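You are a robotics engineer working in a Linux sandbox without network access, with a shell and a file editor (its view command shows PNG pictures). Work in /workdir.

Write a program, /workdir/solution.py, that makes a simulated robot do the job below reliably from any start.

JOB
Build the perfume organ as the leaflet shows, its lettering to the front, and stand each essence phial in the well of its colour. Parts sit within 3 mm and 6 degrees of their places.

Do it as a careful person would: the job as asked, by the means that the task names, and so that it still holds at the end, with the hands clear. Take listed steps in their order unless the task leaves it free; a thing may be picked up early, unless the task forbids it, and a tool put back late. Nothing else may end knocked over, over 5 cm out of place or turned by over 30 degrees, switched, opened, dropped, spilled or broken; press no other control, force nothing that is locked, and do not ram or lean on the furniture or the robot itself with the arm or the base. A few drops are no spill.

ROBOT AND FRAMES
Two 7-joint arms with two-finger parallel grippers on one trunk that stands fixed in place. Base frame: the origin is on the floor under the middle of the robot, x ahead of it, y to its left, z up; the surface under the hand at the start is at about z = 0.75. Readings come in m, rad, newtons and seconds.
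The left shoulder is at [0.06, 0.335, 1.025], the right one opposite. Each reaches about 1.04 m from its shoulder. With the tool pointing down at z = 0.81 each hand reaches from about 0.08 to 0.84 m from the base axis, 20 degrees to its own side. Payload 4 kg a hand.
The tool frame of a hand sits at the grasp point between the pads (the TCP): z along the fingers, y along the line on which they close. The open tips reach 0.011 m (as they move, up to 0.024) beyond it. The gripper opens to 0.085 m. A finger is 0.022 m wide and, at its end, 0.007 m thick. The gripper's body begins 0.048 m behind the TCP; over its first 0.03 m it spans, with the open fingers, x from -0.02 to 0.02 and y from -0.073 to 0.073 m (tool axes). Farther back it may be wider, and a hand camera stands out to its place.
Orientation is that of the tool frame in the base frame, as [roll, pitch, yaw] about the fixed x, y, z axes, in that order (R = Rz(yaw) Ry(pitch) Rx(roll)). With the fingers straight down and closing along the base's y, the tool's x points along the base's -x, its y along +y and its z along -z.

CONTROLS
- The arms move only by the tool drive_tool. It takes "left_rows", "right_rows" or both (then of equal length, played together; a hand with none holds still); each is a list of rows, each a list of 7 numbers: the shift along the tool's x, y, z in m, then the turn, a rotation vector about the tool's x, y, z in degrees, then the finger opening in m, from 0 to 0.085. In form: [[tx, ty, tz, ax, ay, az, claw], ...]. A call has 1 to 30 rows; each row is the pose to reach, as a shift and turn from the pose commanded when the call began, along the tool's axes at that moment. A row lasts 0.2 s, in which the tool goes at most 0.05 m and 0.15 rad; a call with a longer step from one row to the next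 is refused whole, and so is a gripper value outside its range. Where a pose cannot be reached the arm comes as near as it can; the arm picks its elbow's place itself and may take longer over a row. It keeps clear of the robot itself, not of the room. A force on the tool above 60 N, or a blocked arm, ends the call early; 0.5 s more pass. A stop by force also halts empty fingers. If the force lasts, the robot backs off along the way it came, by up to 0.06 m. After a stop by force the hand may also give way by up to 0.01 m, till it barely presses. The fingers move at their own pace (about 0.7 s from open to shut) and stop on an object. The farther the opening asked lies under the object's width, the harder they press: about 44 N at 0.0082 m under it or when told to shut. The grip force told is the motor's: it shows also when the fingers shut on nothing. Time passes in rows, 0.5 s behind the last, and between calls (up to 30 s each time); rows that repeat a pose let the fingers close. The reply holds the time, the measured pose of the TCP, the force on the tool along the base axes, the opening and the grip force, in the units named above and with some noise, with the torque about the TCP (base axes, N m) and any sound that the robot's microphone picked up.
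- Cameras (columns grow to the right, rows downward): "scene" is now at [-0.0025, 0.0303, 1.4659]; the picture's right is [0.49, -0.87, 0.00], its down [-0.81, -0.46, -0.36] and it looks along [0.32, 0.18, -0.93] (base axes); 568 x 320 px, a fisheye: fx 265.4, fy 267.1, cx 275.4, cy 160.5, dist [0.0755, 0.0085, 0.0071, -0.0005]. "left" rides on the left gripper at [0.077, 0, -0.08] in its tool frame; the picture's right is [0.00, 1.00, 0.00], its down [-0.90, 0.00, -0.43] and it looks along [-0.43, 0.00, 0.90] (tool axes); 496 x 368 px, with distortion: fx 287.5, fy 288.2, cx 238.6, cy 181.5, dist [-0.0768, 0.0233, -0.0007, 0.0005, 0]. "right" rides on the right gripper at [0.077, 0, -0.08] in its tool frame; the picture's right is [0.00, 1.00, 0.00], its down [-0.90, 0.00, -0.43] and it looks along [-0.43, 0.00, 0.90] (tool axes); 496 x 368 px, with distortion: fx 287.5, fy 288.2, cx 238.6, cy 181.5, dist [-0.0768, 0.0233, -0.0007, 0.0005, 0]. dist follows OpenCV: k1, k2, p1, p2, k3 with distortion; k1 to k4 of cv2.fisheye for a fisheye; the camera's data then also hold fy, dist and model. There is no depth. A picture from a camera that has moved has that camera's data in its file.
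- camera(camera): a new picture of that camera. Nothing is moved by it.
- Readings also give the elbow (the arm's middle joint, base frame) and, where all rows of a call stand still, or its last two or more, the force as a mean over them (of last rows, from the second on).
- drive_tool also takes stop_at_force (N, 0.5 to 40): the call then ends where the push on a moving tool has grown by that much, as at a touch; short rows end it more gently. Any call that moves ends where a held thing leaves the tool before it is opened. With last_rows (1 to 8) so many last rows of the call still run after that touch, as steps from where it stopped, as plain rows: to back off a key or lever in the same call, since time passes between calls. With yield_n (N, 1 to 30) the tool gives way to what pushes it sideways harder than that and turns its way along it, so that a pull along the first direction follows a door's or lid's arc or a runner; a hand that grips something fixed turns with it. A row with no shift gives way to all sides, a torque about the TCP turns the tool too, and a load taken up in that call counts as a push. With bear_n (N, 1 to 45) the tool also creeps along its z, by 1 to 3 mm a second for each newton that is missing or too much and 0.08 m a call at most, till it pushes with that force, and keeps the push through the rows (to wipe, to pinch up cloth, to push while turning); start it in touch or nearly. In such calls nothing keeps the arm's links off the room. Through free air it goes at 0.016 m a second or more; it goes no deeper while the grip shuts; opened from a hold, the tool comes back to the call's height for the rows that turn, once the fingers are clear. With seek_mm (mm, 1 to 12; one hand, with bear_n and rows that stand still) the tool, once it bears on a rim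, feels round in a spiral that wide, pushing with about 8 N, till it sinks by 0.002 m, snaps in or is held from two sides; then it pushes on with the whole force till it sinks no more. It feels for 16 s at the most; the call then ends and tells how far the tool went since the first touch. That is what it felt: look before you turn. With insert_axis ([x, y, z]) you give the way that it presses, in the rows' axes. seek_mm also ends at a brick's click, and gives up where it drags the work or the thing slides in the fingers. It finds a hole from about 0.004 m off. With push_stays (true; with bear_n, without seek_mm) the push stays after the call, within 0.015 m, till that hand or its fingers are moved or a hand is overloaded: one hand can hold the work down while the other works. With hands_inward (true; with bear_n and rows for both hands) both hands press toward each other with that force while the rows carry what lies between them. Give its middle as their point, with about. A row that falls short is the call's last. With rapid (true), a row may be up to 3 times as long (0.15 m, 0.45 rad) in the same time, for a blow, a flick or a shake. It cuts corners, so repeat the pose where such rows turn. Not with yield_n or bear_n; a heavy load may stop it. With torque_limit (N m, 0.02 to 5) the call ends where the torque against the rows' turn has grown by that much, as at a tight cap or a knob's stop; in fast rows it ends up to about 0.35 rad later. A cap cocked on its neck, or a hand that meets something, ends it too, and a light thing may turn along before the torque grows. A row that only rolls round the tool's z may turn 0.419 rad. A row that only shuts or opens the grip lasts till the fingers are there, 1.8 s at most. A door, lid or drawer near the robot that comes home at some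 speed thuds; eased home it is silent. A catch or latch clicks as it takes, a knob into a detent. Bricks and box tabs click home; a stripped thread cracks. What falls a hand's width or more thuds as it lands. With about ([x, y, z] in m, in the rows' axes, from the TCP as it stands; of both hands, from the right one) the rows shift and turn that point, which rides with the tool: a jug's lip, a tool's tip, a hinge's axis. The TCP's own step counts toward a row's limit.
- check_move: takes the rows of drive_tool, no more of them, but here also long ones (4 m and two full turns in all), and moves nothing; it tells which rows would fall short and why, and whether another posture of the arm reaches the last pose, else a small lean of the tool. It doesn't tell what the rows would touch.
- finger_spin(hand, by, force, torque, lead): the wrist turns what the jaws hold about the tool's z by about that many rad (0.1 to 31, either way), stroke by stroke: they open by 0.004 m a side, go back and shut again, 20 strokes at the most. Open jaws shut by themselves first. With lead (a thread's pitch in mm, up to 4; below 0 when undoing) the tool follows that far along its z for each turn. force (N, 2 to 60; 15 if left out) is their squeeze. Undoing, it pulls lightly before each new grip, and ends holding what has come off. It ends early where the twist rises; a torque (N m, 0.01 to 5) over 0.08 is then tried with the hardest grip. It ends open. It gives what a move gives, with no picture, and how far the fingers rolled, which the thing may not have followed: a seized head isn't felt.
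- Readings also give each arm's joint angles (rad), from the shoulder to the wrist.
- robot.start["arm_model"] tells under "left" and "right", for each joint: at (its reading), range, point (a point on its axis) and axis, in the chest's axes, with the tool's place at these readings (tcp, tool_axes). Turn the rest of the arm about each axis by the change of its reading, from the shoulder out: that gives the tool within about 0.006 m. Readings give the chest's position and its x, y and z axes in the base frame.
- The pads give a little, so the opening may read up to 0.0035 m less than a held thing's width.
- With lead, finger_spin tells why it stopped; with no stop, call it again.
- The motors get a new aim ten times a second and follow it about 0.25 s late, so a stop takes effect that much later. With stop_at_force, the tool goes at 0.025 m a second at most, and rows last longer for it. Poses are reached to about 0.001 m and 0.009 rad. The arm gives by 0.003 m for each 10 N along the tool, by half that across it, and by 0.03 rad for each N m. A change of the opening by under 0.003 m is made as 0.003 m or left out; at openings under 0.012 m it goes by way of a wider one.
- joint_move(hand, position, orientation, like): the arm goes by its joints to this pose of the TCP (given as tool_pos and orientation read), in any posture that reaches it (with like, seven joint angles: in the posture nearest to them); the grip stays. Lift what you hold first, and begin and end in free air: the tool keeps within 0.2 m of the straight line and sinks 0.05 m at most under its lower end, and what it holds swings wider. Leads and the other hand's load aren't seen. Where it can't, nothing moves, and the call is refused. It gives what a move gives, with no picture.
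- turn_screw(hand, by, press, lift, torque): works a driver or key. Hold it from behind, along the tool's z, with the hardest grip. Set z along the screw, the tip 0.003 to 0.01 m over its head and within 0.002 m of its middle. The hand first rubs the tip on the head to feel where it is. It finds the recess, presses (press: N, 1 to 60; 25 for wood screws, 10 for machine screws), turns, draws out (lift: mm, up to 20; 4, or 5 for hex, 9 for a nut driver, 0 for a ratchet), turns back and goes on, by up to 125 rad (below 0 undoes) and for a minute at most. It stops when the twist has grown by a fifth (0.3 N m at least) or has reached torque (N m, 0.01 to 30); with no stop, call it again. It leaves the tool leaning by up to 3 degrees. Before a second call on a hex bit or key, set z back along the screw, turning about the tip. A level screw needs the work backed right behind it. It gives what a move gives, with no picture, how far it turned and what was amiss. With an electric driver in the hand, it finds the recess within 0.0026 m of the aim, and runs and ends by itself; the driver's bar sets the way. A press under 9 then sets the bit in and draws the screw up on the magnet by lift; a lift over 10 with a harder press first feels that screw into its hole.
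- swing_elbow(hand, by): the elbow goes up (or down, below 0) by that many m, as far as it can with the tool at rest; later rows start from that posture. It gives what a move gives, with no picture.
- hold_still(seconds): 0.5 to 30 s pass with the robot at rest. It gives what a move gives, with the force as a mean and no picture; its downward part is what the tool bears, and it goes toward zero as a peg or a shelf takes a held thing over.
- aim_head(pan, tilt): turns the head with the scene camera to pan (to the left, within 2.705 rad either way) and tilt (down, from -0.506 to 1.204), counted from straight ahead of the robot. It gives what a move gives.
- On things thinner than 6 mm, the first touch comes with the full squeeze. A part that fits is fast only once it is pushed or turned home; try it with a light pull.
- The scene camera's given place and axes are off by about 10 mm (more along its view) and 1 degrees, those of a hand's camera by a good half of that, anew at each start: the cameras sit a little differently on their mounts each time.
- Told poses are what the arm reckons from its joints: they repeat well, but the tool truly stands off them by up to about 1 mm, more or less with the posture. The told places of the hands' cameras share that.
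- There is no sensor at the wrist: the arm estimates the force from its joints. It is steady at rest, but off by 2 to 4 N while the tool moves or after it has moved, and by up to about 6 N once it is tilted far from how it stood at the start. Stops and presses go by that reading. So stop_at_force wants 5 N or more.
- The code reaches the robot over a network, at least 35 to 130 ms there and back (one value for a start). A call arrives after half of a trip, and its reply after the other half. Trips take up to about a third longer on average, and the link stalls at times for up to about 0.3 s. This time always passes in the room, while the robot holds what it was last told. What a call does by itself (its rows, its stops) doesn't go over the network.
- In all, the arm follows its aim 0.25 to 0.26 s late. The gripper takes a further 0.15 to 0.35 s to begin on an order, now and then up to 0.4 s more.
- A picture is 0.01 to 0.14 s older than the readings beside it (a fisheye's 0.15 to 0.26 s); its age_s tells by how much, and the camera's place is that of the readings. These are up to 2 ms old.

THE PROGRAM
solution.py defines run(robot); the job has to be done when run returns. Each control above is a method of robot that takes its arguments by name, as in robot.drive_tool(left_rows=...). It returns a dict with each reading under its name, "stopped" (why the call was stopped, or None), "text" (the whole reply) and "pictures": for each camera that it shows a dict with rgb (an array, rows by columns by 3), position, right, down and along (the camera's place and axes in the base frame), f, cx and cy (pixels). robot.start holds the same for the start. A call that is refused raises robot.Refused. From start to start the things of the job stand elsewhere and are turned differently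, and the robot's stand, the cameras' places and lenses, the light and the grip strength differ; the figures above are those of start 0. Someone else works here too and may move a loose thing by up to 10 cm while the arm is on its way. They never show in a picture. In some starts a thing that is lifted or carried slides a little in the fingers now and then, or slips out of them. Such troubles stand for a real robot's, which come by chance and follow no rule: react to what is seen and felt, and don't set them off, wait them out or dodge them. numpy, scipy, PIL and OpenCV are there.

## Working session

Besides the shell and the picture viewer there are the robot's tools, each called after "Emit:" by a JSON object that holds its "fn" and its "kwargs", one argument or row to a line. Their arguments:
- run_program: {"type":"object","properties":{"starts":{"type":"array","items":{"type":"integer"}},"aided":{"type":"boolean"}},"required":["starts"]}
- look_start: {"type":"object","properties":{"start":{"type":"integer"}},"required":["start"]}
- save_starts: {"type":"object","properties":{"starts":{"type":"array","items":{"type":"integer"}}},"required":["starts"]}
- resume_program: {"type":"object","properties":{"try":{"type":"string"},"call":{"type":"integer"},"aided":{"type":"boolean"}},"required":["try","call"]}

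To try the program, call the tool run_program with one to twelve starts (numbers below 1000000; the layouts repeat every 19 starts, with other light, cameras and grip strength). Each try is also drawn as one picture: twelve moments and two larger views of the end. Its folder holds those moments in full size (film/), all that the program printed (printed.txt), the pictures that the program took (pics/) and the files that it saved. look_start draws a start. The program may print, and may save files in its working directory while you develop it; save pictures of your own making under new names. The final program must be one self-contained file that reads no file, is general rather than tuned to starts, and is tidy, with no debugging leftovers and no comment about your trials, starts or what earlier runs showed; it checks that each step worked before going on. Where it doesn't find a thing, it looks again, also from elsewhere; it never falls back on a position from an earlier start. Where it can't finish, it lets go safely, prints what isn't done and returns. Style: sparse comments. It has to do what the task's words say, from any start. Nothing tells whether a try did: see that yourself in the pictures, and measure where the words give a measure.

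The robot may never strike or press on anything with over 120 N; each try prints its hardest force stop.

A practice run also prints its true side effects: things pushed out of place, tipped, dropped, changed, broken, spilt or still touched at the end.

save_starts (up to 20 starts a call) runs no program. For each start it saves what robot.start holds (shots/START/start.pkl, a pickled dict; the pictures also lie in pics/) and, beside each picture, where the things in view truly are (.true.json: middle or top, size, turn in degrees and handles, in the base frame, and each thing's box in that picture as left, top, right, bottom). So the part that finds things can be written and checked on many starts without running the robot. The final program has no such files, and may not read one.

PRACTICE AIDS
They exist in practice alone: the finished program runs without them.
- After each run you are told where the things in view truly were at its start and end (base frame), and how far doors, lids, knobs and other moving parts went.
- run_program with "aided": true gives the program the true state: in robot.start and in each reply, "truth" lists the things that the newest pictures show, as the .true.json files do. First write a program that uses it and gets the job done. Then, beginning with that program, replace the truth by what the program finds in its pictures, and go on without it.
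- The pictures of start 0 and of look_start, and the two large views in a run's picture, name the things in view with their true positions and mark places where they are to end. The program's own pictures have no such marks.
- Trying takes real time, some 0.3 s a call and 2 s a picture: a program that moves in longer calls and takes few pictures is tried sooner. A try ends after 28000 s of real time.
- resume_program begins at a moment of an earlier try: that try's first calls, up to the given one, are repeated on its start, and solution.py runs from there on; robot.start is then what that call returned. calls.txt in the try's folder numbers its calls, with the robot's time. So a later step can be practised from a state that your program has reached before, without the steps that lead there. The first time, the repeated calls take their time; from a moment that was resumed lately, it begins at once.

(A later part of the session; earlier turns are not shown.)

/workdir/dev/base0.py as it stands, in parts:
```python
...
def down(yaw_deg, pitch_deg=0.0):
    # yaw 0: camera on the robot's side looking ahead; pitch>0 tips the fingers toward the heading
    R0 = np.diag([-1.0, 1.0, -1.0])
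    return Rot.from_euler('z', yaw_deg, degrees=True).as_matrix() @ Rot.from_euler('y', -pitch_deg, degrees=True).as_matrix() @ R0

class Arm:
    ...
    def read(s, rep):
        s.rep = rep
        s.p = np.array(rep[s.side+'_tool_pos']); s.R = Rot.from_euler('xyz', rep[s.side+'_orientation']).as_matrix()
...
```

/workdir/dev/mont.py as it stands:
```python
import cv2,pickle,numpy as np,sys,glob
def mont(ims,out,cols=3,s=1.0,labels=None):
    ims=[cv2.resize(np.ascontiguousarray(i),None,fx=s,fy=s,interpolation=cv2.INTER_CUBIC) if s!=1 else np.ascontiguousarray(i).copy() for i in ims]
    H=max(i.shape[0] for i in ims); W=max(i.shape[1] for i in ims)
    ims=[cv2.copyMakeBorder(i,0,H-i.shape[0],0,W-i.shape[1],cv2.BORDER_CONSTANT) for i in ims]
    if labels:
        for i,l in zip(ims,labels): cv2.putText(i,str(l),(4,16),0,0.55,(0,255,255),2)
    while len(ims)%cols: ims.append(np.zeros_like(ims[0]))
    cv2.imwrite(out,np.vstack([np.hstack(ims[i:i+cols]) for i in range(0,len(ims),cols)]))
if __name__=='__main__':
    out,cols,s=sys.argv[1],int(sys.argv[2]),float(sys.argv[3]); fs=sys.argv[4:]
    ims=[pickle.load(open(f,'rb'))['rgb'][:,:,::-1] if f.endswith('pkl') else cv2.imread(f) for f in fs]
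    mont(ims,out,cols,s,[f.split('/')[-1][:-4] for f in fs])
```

View /workdir/v/a.png

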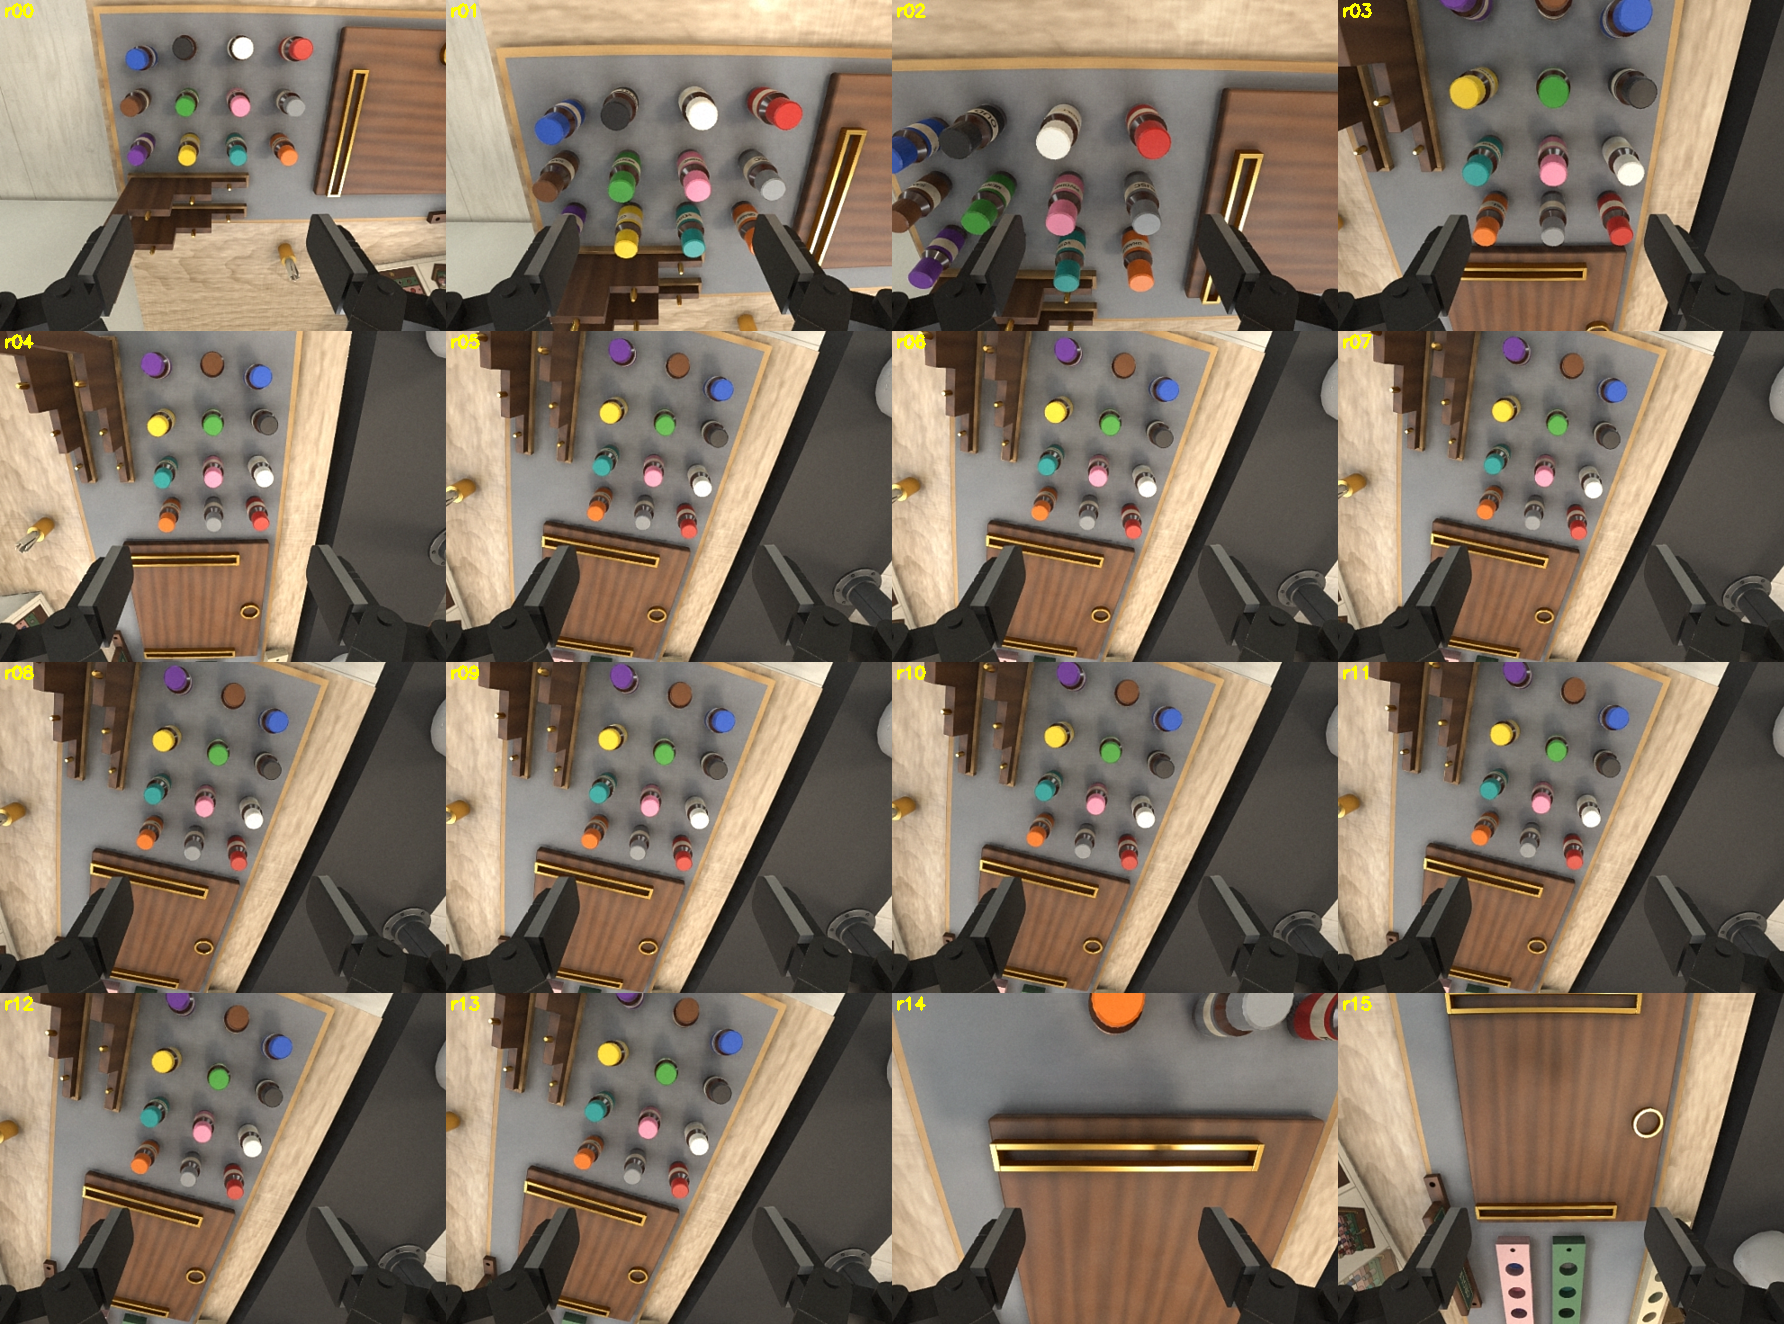

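View /workdir/v/b.png

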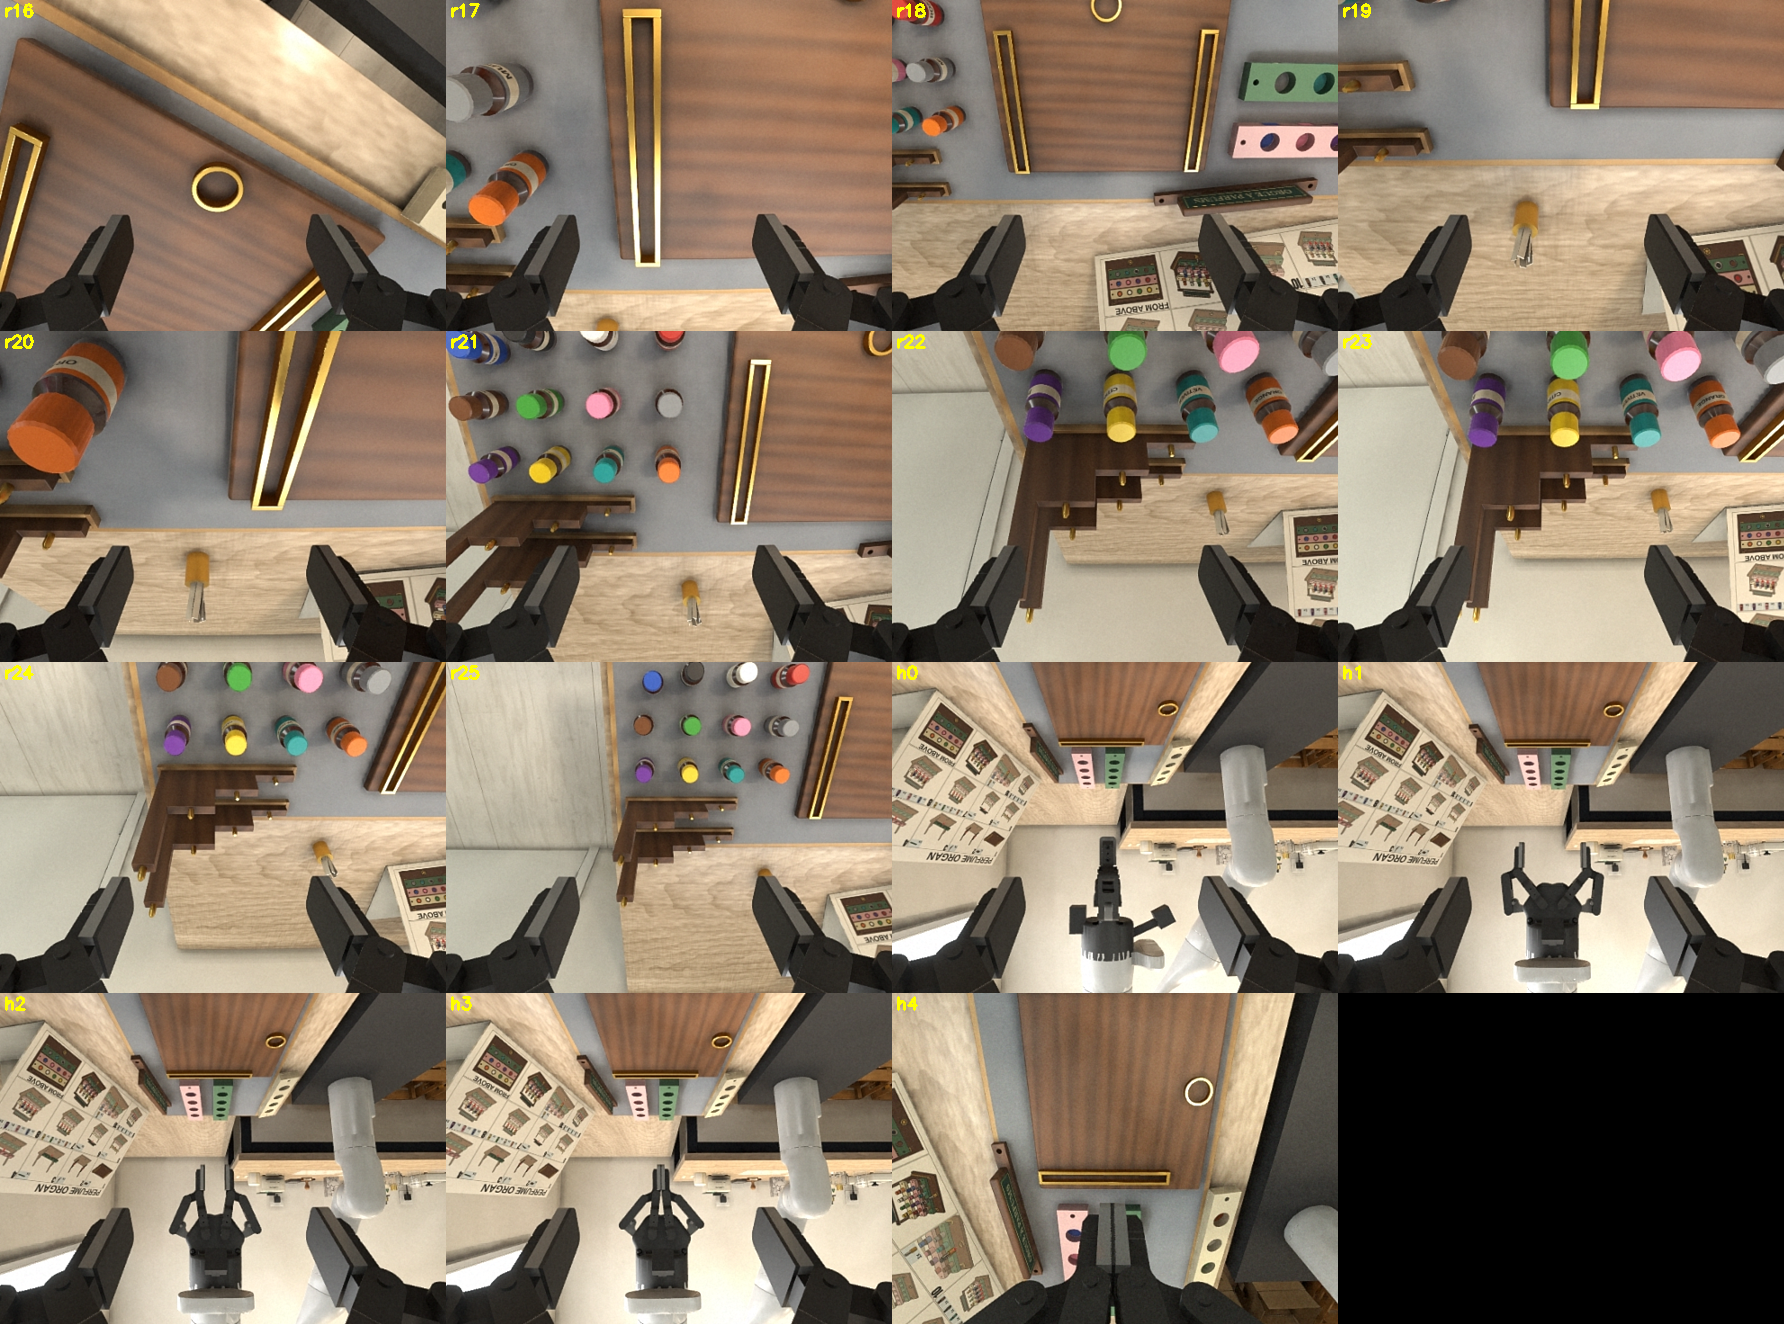

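View /workdir/v/c.png

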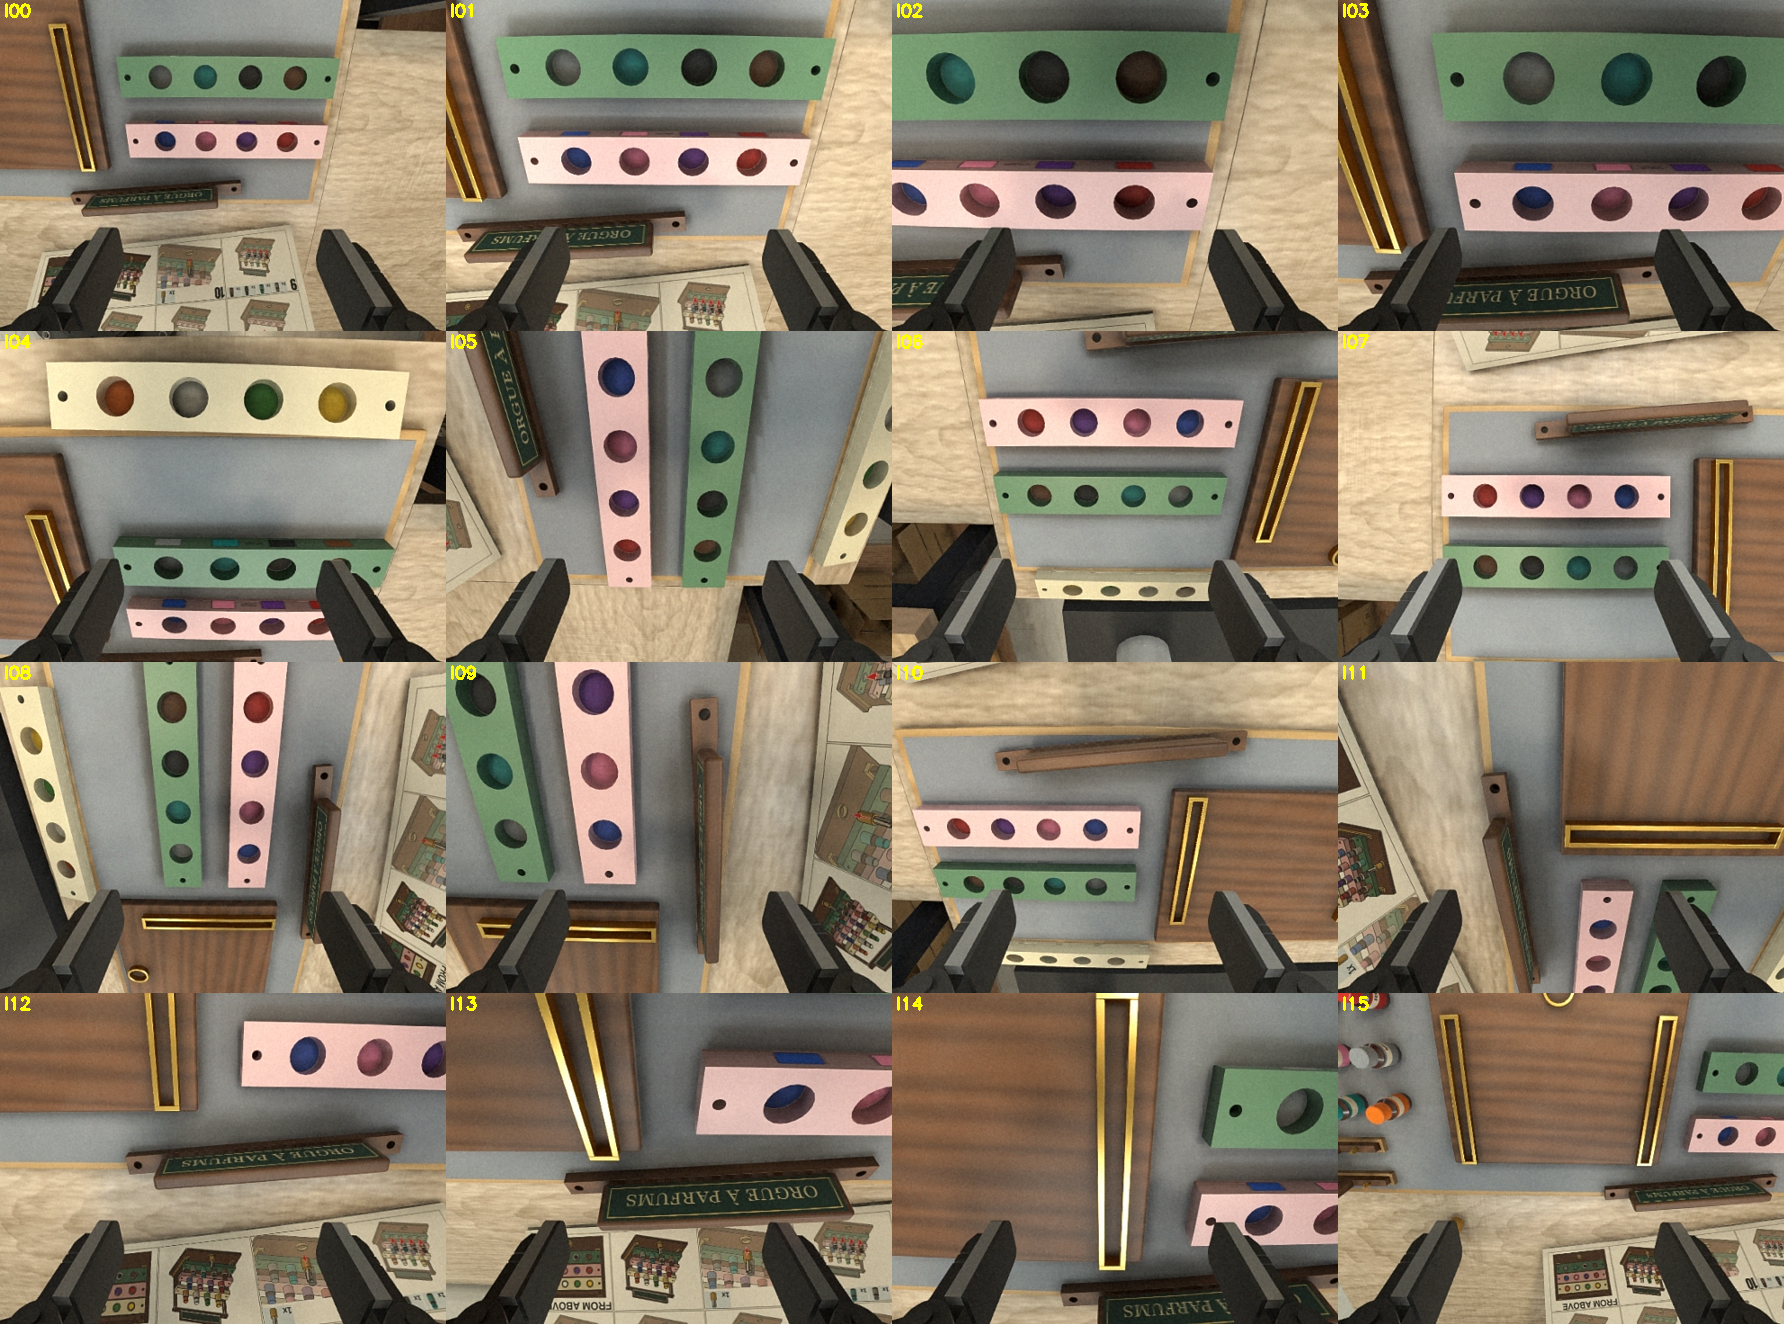

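```bash
cd /workdir; cat > dev/ba.py <<'E'
import cv2,pickle,numpy as np,glob,sys,itertools
from scipy.spatial.transform import Rotation as Rot
from scipy.optimize import least_squares
def camR(p): 
    M=np.column_stack([p['right'],p['down'],p['along']]); u,_,v=np.linalg.svd(M); return u@v
def pose(p,c):
    R=camR(p); return np.array(p['position'])+R@c[:3], R@Rot.from_rotvec(c[3:6]).as_matrix()
def KD(p,c):
    c=np.r_[c,np.zeros(11-len(c))]
    K=np.array([[p['f']*(1+c[6]),0,p['cx']+c[7]*300],[0,p['fy']*(1+c[6]+c[10]),p['cy']+c[8]*300],[0,0,1]]); d=np.array(p['dist'],float); d[0]+=c[9]; return K,d
def proj(p,c,X):
    t,R=pose(p,c); K,d=KD(p,c); q=(np.atleast_2d(X)-t)@R
    x,y=q[:,0]/q[:,2],q[:,1]/q[:,2]; r=x*x+y*y; s=1+d[0]*r+d[1]*r*r
    return np.c_[K[0,0]*(x*s+2*d[2]*x*y+d[3]*(r+2*x*x))+K[0,2],K[1,1]*(y*s+d[2]*(r+2*y*y)+2*d[3]*x*y)+K[1,2]]
def rays(p,c,uv):
    t,R=pose(p,c); K,d=KD(p,c)
    n=cv2.undistortPointsIter(np.float64(uv).reshape(-1,1,2),K,d,None,None,(3,20,1e-9)).reshape(-1,2)
    v=np.c_[n,np.ones(len(n))]@R.T; return t,v/np.linalg.norm(v,axis=1)[:,None]
if __name__=='__main__':
  for tag in 'rl':
    fs=sorted(glob.glob(f'runs/004_start0/{tag}*.pkl'))
    if tag=='r': fs=[f for f in fs if not 6<=int(f[-6:-4])<=12]
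    P=[pickle.load(open(f,'rb')) for f in fs]
    print([np.round(p['tool_R'].T@(p['position']-p['tool_p']),4) for p in P[:3]])
    sift=cv2.SIFT_create(contrastThreshold=0.01); F=[]
    for p in P:
        g=cv2.resize(cv2.cvtColor(p['rgb'],cv2.COLOR_RGB2GRAY),None,fx=2,fy=2,interpolation=cv2.INTER_CUBIC)
        m=np.full(g.shape,255,np.uint8); m[450:,:330]=0; m[450:,660:]=0
        k,d=sift.detectAndCompute(g,m); F.append(((np.array([x.pt for x in k])-0.25+0.5)/2-0.5,d))
    M=[]
    for i,j in itertools.combinations(range(len(P)),2):
        mm=[a for a,b in cv2.BFMatcher().knnMatch(F[i][1],F[j][1],k=2) if a.distance<0.7*b.distance]
        if len(mm)<8: continue
        M.append((i,j,F[i][0][[a.queryIdx for a in mm]],F[j][0][[a.trainIdx for a in mm]]))
    def res(c,M,full=False):
        out=[];Z=[]
        for i,j,a,b in M:
            t1,v1=rays(P[i],c,a); t2,v2=rays(P[j],c,b); n=np.cross(v1,v2); nn=np.linalg.norm(n,axis=1)
            s1=np.einsum('ij,ij->i',np.cross(t2-t1,v2),n)/nn**2; s2=np.einsum('ij,ij->i',np.cross(t2-t1,v1),n)/nn**2
            e=(n@(t2-t1))/nn/np.hypot(s1,s2)*287; out.append(e); Z.append((t1+v1*s1[:,None]))
        return (out,Z) if full else np.concatenate(out)
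    c=np.zeros(6)
    for thr,n in [(12,6),(3,6),(2,6),(2,7),(2,11)]:
        c=np.r_[c,np.zeros(n-len(c))]
        o,Z=res(c,M,True); M2=[]
        for (i,j,a,b),e,z in zip(M,o,Z):
            k=(abs(e)<thr)&(z[:,2]>0.72)&(z[:,2]<0.95)
            if k.sum()>5: M2.append((i,j,a[k],b[k]))
        r=least_squares(res,c,args=(M2,),loss='cauchy',f_scale=0.5,x_scale=0.01); c=r.x
        sd=np.sqrt(np.diag(np.linalg.inv(r.jac.T@r.jac)))*0.4
        print(tag,len(r.fun),np.round(np.median(abs(r.fun)),3),np.round(c*1000,2),np.round(sd*1000,2))
        z=np.concatenate(res(c,M2,True)[1])[:,2]; h,e=np.histogram(z,np.arange(.735,.83,.001)); print('  z',[(round(e[k]+.0005,4),h[k]) for k in np.argsort(-h)[:7]])
        pickle.dump(c,open(f'dev/cal_{tag}{n}.pkl','wb'))
E
python3 dev/ba.py
```

```text
[array([ 0.0768,  0.0004, -0.0799]), array([ 0.0769,  0.0001, -0.0796]), array([ 0.077 ,  0.0005, -0.08  ])]
r 4386 0.22 [-3.98  0.16 -7.93 11.54 12.56  0.15] [0.09 0.13 0.14 0.23 0.25 0.2 ]
  z [(np.float64(0.7495), np.int64(368)), (np.float64(0.7505), np.int64(297)), (np.float64(0.7485), np.int64(228)), (np.float64(0.7515), np.int64(177)), (np.float64(0.7475), np.int64(134)), (np.float64(0.7815), np.int64(103)), (np.float64(0.7525), np.int64(88))]
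r 4152 0.2 [-3.89  0.03 -7.88 11.37 12.37  0.11] [0.09 0.13 0.14 0.24 0.25 0.2 ]
  z [(np.float64(0.7495), np.int64(350)), (np.float64(0.7505), np.int64(294)), (np.float64(0.7485), np.int64(249)), (np.float64(0.7515), np.int64(162)), (np.float64(0.7475), np.int64(138)), (np.float64(0.7815), np.int64(90)), (np.float64(0.7805), np.int64(88))]
r 4053 0.195 [-3.89  0.04 -7.91 11.38 12.38  0.13] [0.09 0.13 0.14 0.24 0.25 0.2 ]
  z [(np.float64(0.7495), np.int64(347)), (np.float64(0.7505), np.int64(295)), (np.float64(0.7485), np.int64(235)), (np.float64(0.7515), np.int64(169)), (np.float64(0.7475), np.int64(132)), (np.float64(0.7815), np.int64(90)), (np.float64(0.7525), np.int64(87))]
r 4053 0.195 [-3.88  0.02 -8.25 11.24 12.37  0.07  1.11] [0.09 0.13 0.22 0.25 0.25 0.2  0.6 ]
  z [(np.float64(0.7495), np.int64(339)), (np.float64(0.7505), np.int64(283)), (np.float64(0.7485), np.int64(247)), (np.float64(0.7515), np.int64(173)), (np.float64(0.7475), np.int64(137)), (np.float64(0.7525), np.int64(90)), (np.float64(0.7815), np.int64(90))]
r 4056 0.194 [-4.16  0.14 -8.27 12.94  9.66  0.23  0.07 -3.56 -1.88  1.18  0.12] [0.11 0.13 0.23 0.84 0.56 0.21 0.74 0.65 0.86 0.77 0.41]
  z [(np.float64(0.7495), np.int64(330)), (np.float64(0.7505), np.int64(318)), (np.float64(0.7485), np.int64(198)), (np.float64(0.7515), np.int64(191)), (np.float64(0.7475), np.int64(110)), (np.float64(0.7525), np.int64(108)), (np.float64(0.7815), np.int64(105))]
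[array([ 0.0769,  0.0009, -0.0792]), array([ 0.077 ,  0.0006, -0.0793]), array([ 0.0768,  0.0008, -0.0792])]
l 1912 0.35 [-1.85 -4.38  5.8  -2.71 -4.72 -7.25] [0.09 0.12 0.14 0.33 0.28 0.33]
  z [(np.float64(0.7755), np.int64(101)), (np.float64(0.7495), np.int64(93)), (np.float64(0.7505), np.int64(82)), (np.float64(0.7745), np.int64(71)), (np.float64(0.7485), np.int64(58)), (np.float64(0.7765), np.int64(52)), (np.float64(0.7815), np.int64(48))]
l 1408 0.216 [-1.85 -4.42  5.8  -2.79 -4.7  -7.31] [0.09 0.12 0.15 0.33 0.29 0.35]
  z [(np.float64(0.7495), np.int64(99)), (np.float64(0.7755), np.int64(85)), (np.float64(0.7505), np.int64(67)), (np.float64(0.7745), np.int64(59)), (np.float64(0.7485), np.int64(53)), (np.float64(0.7765), np.int64(40)), (np.float64(0.7805), np.int64(35))]
l 1330 0.203 [-1.85 -4.44  5.83 -2.84 -4.69 -7.36] [0.09 0.12 0.15 0.34 0.29 0.36]
  z [(np.float64(0.7495), np.int64(91)), (np.float64(0.7755), np.int64(83)), (np.float64(0.7505), np.int64(71)), (np.float64(0.7745), np.int64(59)), (np.float64(0.7485), np.int64(52)), (np.float64(0.7805), np.int64(36)), (np.float64(0.7765), np.int64(35))]
l 1329 0.202 [-1.77 -4.37  6.17 -2.63 -4.95 -7.25 -1.73] [0.1  0.13 0.23 0.35 0.32 0.35 0.86]
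  z [(np.float64(0.7495), np.int64(91)), (np.float64(0.7755), np.int64(82)), (np.float64(0.7505), np.int64(65)), (np.float64(0.7485), np.int64(60)), (np.float64(0.7745), np.int64(49)), (np.float64(0.7765), np.int64(42)), (np.float64(0.7805), np.int64(39))]
l 1329 0.198 [-2.06 -4.45  6.19 -3.55 -6.96 -7.4  -1.3  -3.21  0.76 -1.06  0.72] [0.13 0.15 0.24 0.99 0.65 0.37 1.   0.9  1.11 1.18 0.54]
  z [(np.float64(0.7495), np.int64(87)), (np.float64(0.7755), np.int64(74)), (np.float64(0.7485), np.int64(67)), (np.float64(0.7745), np.int64(57)), (np.float64(0.7505), np.int64(54)), (np.float64(0.7805), np.int64(42)), (np.float64(0.7765), np.int64(38))]
```

```bash
cd /workdir; cat > dev/ortho.py <<'E'
import sys; sys.path.insert(0,'dev')
from ba import *
from mont import mont
CAL={t:pickle.load(open(f'dev/cal_{t}6.pkl','rb')) for t in 'rl'}
def load(n): return pickle.load(open(f'runs/004_start0/{n}.pkl','rb'))
def ortho(n,o,a,b,ra,rb,s=4,grid=10,cal=None,p=None):
    p=p or load(n); c=CAL[n[0]] if cal is None else cal
    A=np.arange(ra[0]*s,ra[1]*s)/s; B=np.arange(rb[1]*s,rb[0]*s,-1)/s
    aa,bb=np.meshgrid(A,B); X=np.array(o)+aa[...,None]*np.array(a)/1000+bb[...,None]*np.array(b)/1000
    uv=proj(p,c,X.reshape(-1,3)).reshape(*aa.shape,2).astype(np.float32)
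    im=cv2.remap(np.ascontiguousarray(p['rgb'][:,:,::-1]),uv[...,0],uv[...,1],cv2.INTER_CUBIC)
    im=(255*(im/255.)**0.7).astype(np.uint8); ov=im.copy()
    for v in range(int(np.ceil(ra[0]/grid))*grid,ra[1],grid):
        x=int(round((v-ra[0])*s)); cv2.line(ov,(x,0),(x,im.shape[0]),(255,255,0),1)
    for v in range(int(np.ceil(rb[0]/grid))*grid,rb[1],grid):
        y=int(round((rb[1]-v)*s)); cv2.line(ov,(0,y),(im.shape[1],y),(255,255,0),1)
    im=cv2.addWeighted(im,0.7,ov,0.3,0)
    for v in range(int(np.ceil(ra[0]/grid))*grid,ra[1],grid): cv2.putText(im,str(v),(int((v-ra[0])*s)+1,10),0,0.35,(255,255,255),1)
    for v in range(int(np.ceil(rb[0]/grid))*grid,rb[1],grid): cv2.putText(im,str(v),(0,int((rb[1]-v)*s)-1),0,0.35,(255,255,255),1)
    return im
E
python3 - <<'E'
import sys; sys.path.insert(0,'dev')
from ortho import *
a=ortho('r23',[0.471,-0.218,0.759],[0,-1,0],[0,0,1],(-95,95),(-5,180),4)
b=ortho('r15',[0.388,0.1,0.782],[0,-1,0],[1,0,0],(-145,145),(-120,120),3)
mont([a,b],'v/a.png',2)
E
```

```text
(no output)
```

View /workdir/v/a.png

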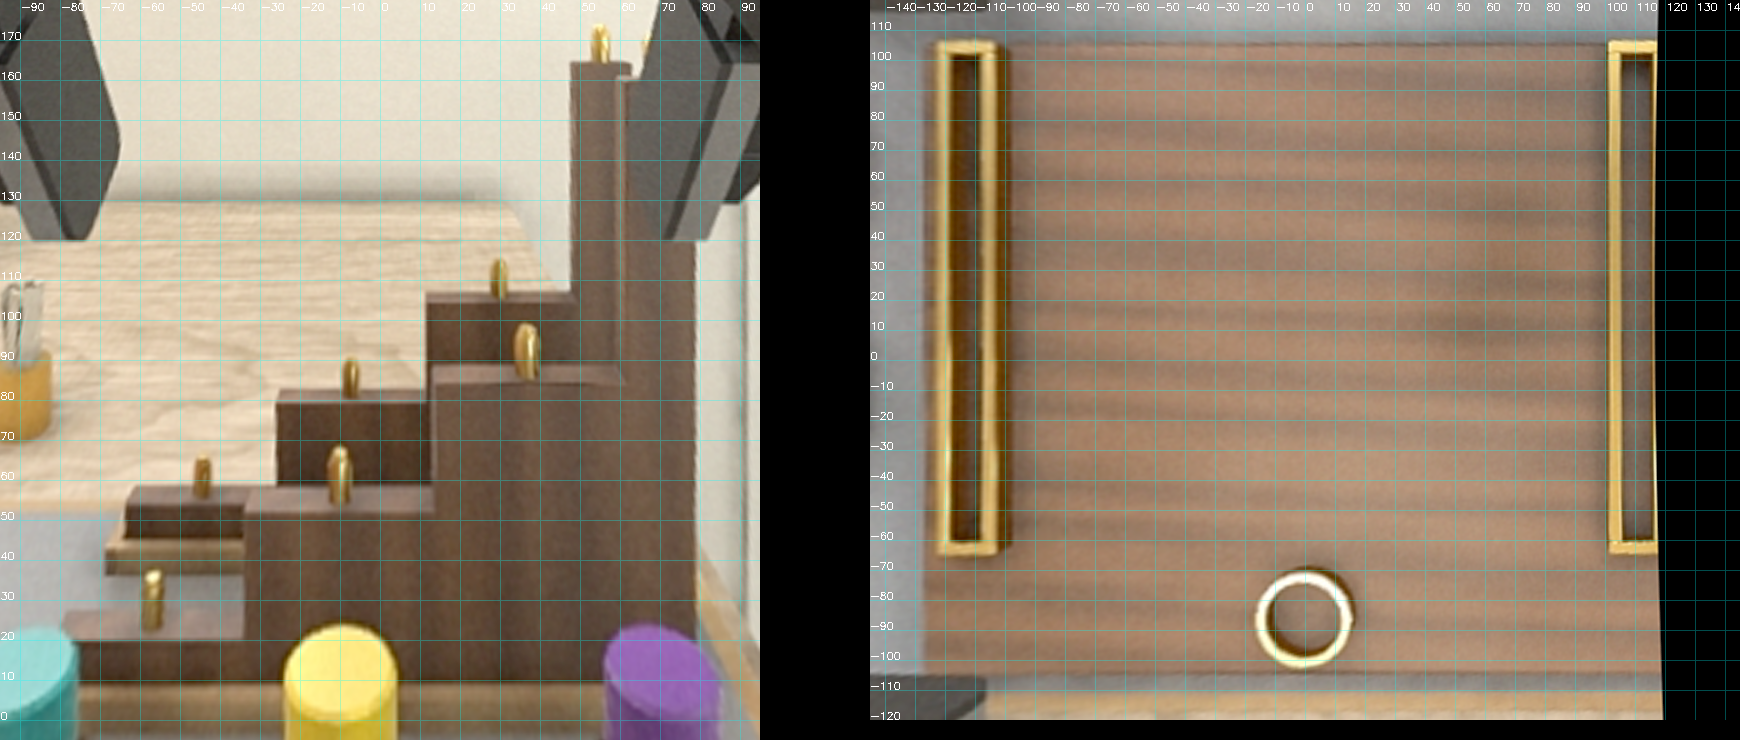

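```bash
cd /workdir; python3 - <<'E'
import sys; sys.path.insert(0,'dev')
from ortho import *
a=ortho('r17',[0.388,0.1,0.782],[0,-1,0],[1,0,0],(95,130),(-72,-37),12,5)
b=ortho('r20',[0.388,0.1,0.782],[0,-1,0],[1,0,0],(95,130),(78,113),12,5)
c=ortho('r16',[0.388,0.1,0.779],[0,-1,0],[1,0,0],(-18,18),(-105,-69),12,5)
d=ortho('l03',[0.379,0.39,0.776],[0,-1,0],[1,0,0],(50,128),(-28,28),6,5)
e=ortho('l09',[0.51,0.25,0.769],[0,-1,0],[1,0,0],(-130,-60),(-10,45),6,5)
f=cv2.resize(load('r20')['rgb'][230:340,160:270,::-1][::-1,::-1],None,fx=4,fy=4,interpolation=cv2.INTER_CUBIC)
g=cv2.resize(load('r20')['rgb'][0:170,0:170,::-1][::-1,::-1],None,fx=2.5,fy=2.5,interpolation=cv2.INTER_CUBIC)
h=cv2.resize(load('h0')['rgb'][180:368,160:348,::-1][::-1,::-1],None,fx=2.3,fy=2.3,interpolation=cv2.INTER_CUBIC)
mont([a,b,c,d,e,f,g,h],'v/a.png',4)
E
```

```text
(no output)
```

View /workdir/v/a.png

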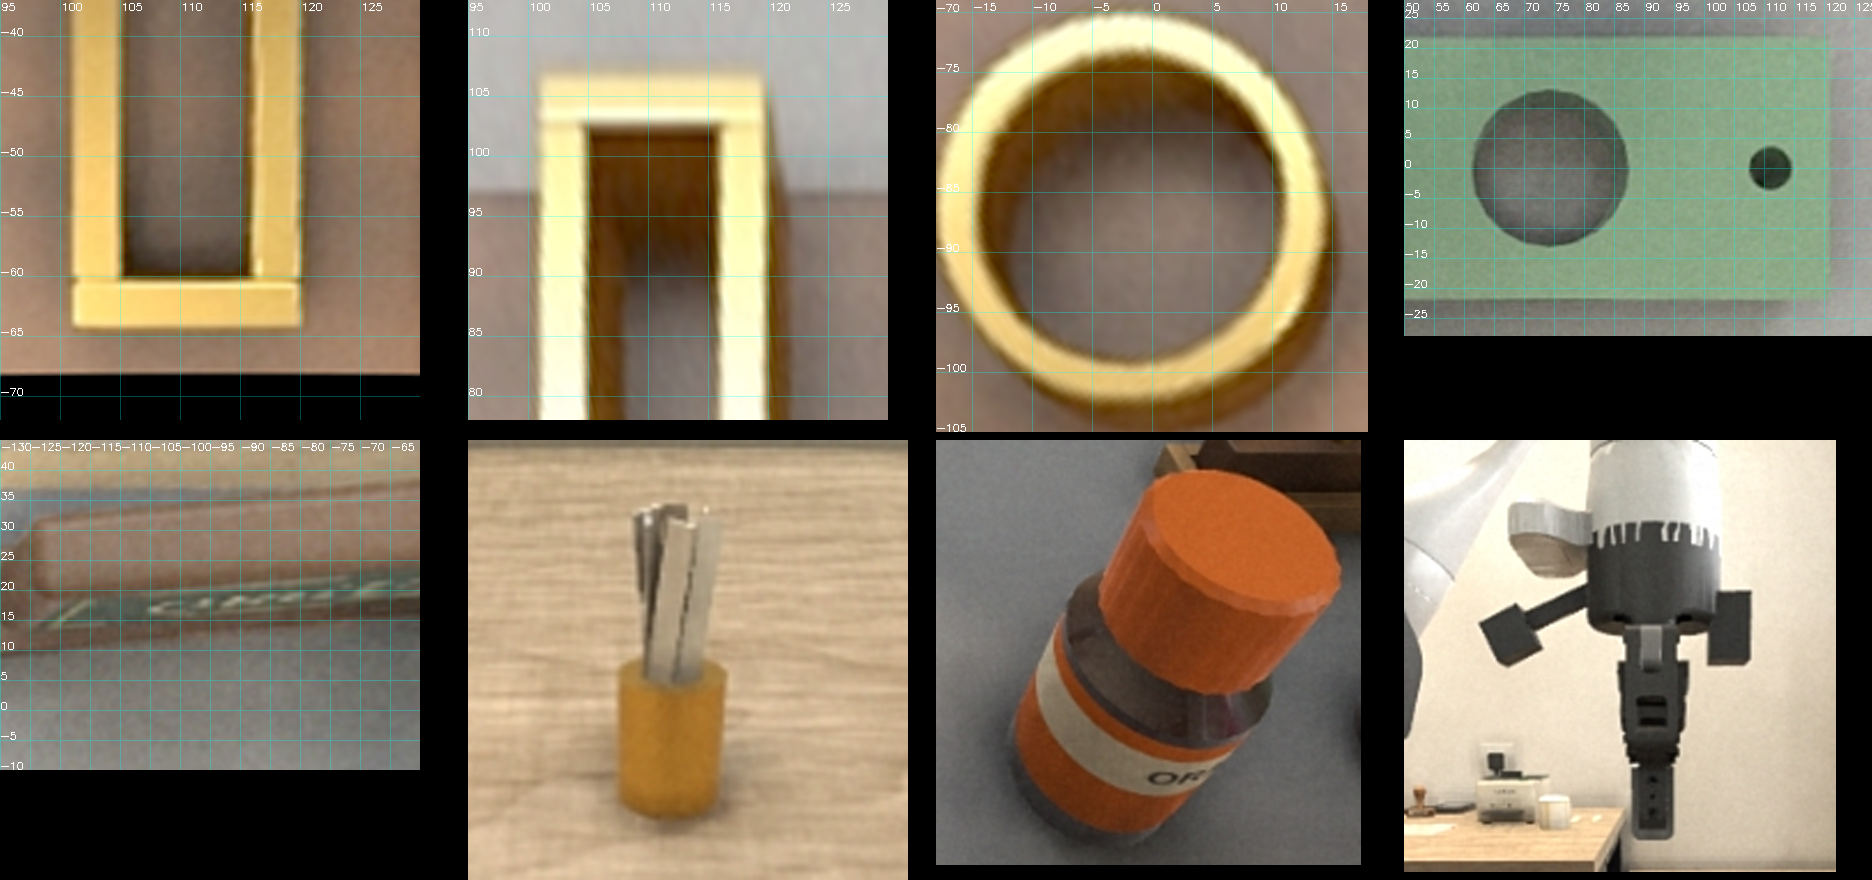

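```bash
cd /workdir; cat dev/base0.py > solution.py; cat >> solution.py <<'E'

def run(robot):
    R = Arm(robot,'right')
    cp, cR = R.p.copy(), R.R.copy()
    def cmd(p, Rm=None, step=0.04, hold=0, tag='', **kw):
        nonlocal cp, cR
        Rm = cR if Rm is None else Rm
        d = cR.T@(np.array(p)-cp); rv = Rot.from_matrix(cR.T@Rm).as_rotvec()
        n = int(max(1, np.ceil(np.linalg.norm(d)/step), np.ceil(np.linalg.norm(rv)/0.13)))
        rows = [[*(d*i/n), *np.degrees(rv*i/n), 0.03] for i in range(1, n+1)]; rows += [rows[-1]]*hold
        rep = robot.drive_tool(right_rows=[[float(x) for x in r] for r in rows], **kw)
        cp, cR = np.array(p,float), Rm
        show(rep, tag)
    def show(rep, tag):
        R.read(rep)
        print(f"{tag:8s} t={rep['time_s']:.1f} cmd", np.round(cp*1000,1), 'err', np.round((R.p-cp)*1000,1), 'rot', np.round(Rot.from_matrix(R.R@cR.T).as_rotvec()*1000,1), 'F', rep['right_contact_force'], rep['right_width'], rep['stopped'])
    for tgt,o in (([0.42,0.02,0.90],down(0)), ([0.45,0.12,0.90],down(-140,-20))):
        cmd(tgt, o, tag='big')
        for i in range(3): show(robot.hold_still(seconds=0.5),'hold')
        for i in range(8): cmd(cp+[0.0003,0,0], tag='x+')
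        for i in range(5): cmd(cp+[-0.0003,0,0], tag='x-')
        for i in range(6): cmd(cp+[0,0.0005,0], tag='y+')
        for i in range(5): cmd(cp+[0,0,-0.004], step=0.002, tag='z-')
        cmd(cp+[0,0,-0.03], tag='z--'); cmd(cp+[0,0,0.03], tag='z++', hold=3); cmd(cp+[0,0,-0.03], tag='z--', stop_at_force=6)
        show(robot.hold_still(seconds=2),'hold')
    print(robot.check_move(right_rows=[[0,0,0,0,0,0,0.03],[0.5,0.3,0,0,0,0,0.03]]))
    print(robot.check_move(right_rows=[[0,0,0,0,0,100,0.03],[0,0,0,0,0,200,0.03],[0,0,0,0,0,300,0.03]]))
    print(robot.check_move(right_rows=[[0,0,-0.01,0,0,0,0.03]]))
E
```

```text
(no output)
```

Emit:
{"fn": "run_program", "kwargs": {
  "starts": [0]
}}

```text
start 0: the program ran to its end; ended at 67 s after 67 calls; force stops 0; side effects: none; picture: runs/005_start0/film.png
truly, at the start (base frame, m): organ base middle [0.388, 0.1, 0.77], turned -90.0 degrees; stepped cheek middle [0.476, -0.218, 0.845], turned -180.0 degrees; stepped cheek middle [0.528, -0.218, 0.845], turned -180.0 degrees; green tier middle [0.379, 0.39, 0.767], turned -90.0 degrees; brown essence phial middle [0.361, -0.272, 0.788], turned -69.0 degrees; black essence phial middle [0.303, -0.213, 0.788], turned -134.0 degrees; teal essence phial middle [0.419, -0.154, 0.788], turned -43.0 degrees; grey essence phial middle [0.361, -0.095, 0.788], turned -108.0 degrees; pink tier middle [0.455, 0.39, 0.767], turned -90.0 degrees; red essence phial middle [0.303, -0.095, 0.788], turned -160.0 degrees; purple essence phial middle [0.419, -0.272, 0.788], turned -17.0 degrees; pink essence phial middle [0.361, -0.154, 0.788], turned -95.0 degrees; blue essence phial middle [0.313, -0.26, 0.788], turned 116.0 degrees; cream tier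 middle [0.239, 0.363, 0.764], turned -91.0 degrees; yellow essence phial middle [0.419, -0.213, 0.788], turned -30.0 degrees; green essence phial middle [0.361, -0.213, 0.788], turned -82.0 degrees
truly, at the end (base frame, m): organ base middle [0.388, 0.1, 0.77], turned -90.0 degrees; stepped cheek middle [0.476, -0.218, 0.845], turned -180.0 degrees; stepped cheek middle [0.528, -0.218, 0.845], turned -180.0 degrees; green tier middle [0.379, 0.39, 0.767], turned -90.0 degrees; brown essence phial middle [0.361, -0.272, 0.788], turned -69.0 degrees; black essence phial middle [0.303, -0.213, 0.788], turned -134.0 degrees; teal essence phial middle [0.419, -0.154, 0.788], turned -43.0 degrees; grey essence phial middle [0.361, -0.095, 0.788], turned -108.0 degrees; pink tier middle [0.455, 0.39, 0.767], turned -90.0 degrees; red essence phial middle [0.303, -0.095, 0.788], turned -160.0 degrees; purple essence phial middle [0.419, -0.272, 0.788], turned -17.0 degrees; pink essence phial middle [0.361, -0.154, 0.788], turned -95.0 degrees; blue essence phial middle [0.313, -0.26, 0.788], turned 116.0 degrees; cream tier middle [0.239, 0.363, 0.764], turned -91.0 degrees; yellow essence phial middle [0.419, -0.213, 0.788], turned -30.0 degrees; green essence phial middle [0.361, -0.213, 0.788], turned -82.0 degrees
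0.9 120.5 900. ] err [-0.2 -0.5  0. ] rot [ 1.4 -4.   3.3] F [-1.2, 0.2, -0.9] 0.03 None
y+       t=51.8 cmd [450.9 121.  900. ] err [-0.   0.4 -0.1] rot [ 2.1 -3.4  3.7] F [-1.7, -0.3, -2.2] 0.03 None
y+       t=52.5 cmd [450.9 121.5 900. ] err [-0.  -0.1 -0.1] rot [ 2.1 -3.4  3.7] F [-1.8, -0.3, -2.2] 0.03 None
y+       t=53.2 cmd [450.9 122.  900. ] err [-0.1  0.2  0.1] rot [ 2.  -4.7  3.3] F [-0.2, -0.1, -1.5] 0.03 None
y+       t=54.0 cmd [450.9 122.5 900. ] err [-0.2 -0.4 -0.1] rot [ 1.4 -4.   2.3] F [-0.2, -0.1, -1.5] 0.03 None
y+       t=54.7 cmd [450.9 123.  900. ] err [-0.   0.7  0. ] rot [ 2.1 -3.4  2.7] F [-1.3, -0.7, 0.3] 0.03 None
z-       t=55.9 cmd [450.9 123.  896. ] err [-0.   0.3  0.1] rot [ 1.4 -4.   2.3] F [-0.4, 0.0, -0.5] 0.03 None
z-       t=57.0 cmd [450.9 123.  892. ] err [-0.  -0.1  0.4] rot [ 1.4 -4.   2.3] F [-0.1, 1.8, 1.4] 0.03 None
z-       t=58.1 cmd [450.9 123.  888. ] err [-0.2  0.  -0.2] rot [ 1.4 -4.   2.3] F [0.3, 0.3, -1.3] 0.03 None
z-       t=59.3 cmd [450.9 123.  884. ] err [-0.2 -0.2 -0.1] rot [ 1.4 -4.   2.3] F [1.4, 0.1, 0.5] 0.03 None
z-       t=60.4 cmd [450.9 123.  880. ] err [ 0.1  0.1 -0.5] rot [ 1.4 -4.   2.3] F [-0.3, 0.2, 1.6] 0.03 None
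z--      t=61.2 cmd [450.9 123.  850. ] err [-0.5  0.3  0.1] rot [ 2.1 -3.4  2.7] F [-1.7, -2.0, -1.5] 0.03 None
z++      t=62.5 cmd [450.9 123.  880. ] err [-0.3  0.3  0.2] rot [ 0.8 -1.8  1.7] F [-0.9, 2.3, 0.7] 0.03 None
z--      t=64.3 cmd [450.9 123.  850. ] err [ 0.1  0.4 -0.2] rot [ 0.8 -1.8  1.7] F [-0.7, -0.8, 2.0] 0.03 None
hold     t=66.8 cmd [450.9 123.  850. ] err [ 0.1  0.1 -0.4] rot [ 0.8 -1.8  1.7] F [-1.0, -0.8, 2.3] 0.03 None
{'stopped': None, 'text': 'right hand would fall short: row 2 (row 2: the arm would meet the other arm; short by 0.51 m and 0.0 rad; no clear posture reaches the last pose from here)', 'right hand would fall short': 'row 2 (row 2: the arm would meet the other arm; short by 0.51 m and 0.0 rad; no clear posture reaches the last pose from here)', 'pictures': {}}
{'stopped': None, 'text': 'right hand would fall short: row 3 (row 3: joint 7 at its end (1 is at the shoulder); short by 0.002 m and 1.379 rad; another posture of the arm reaches the last pose)', 'right hand would fall short': 'row 3 (row 3: joint 7 at its end (1 is at the shoulder); short by 0.002 m and 1.379 rad; another posture of the arm reaches the last pose)', 'pictures': {}}
{'stopped': None, 'text': 'every row is in reach', 'every row is in reach': '', 'pictures': {}}
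```

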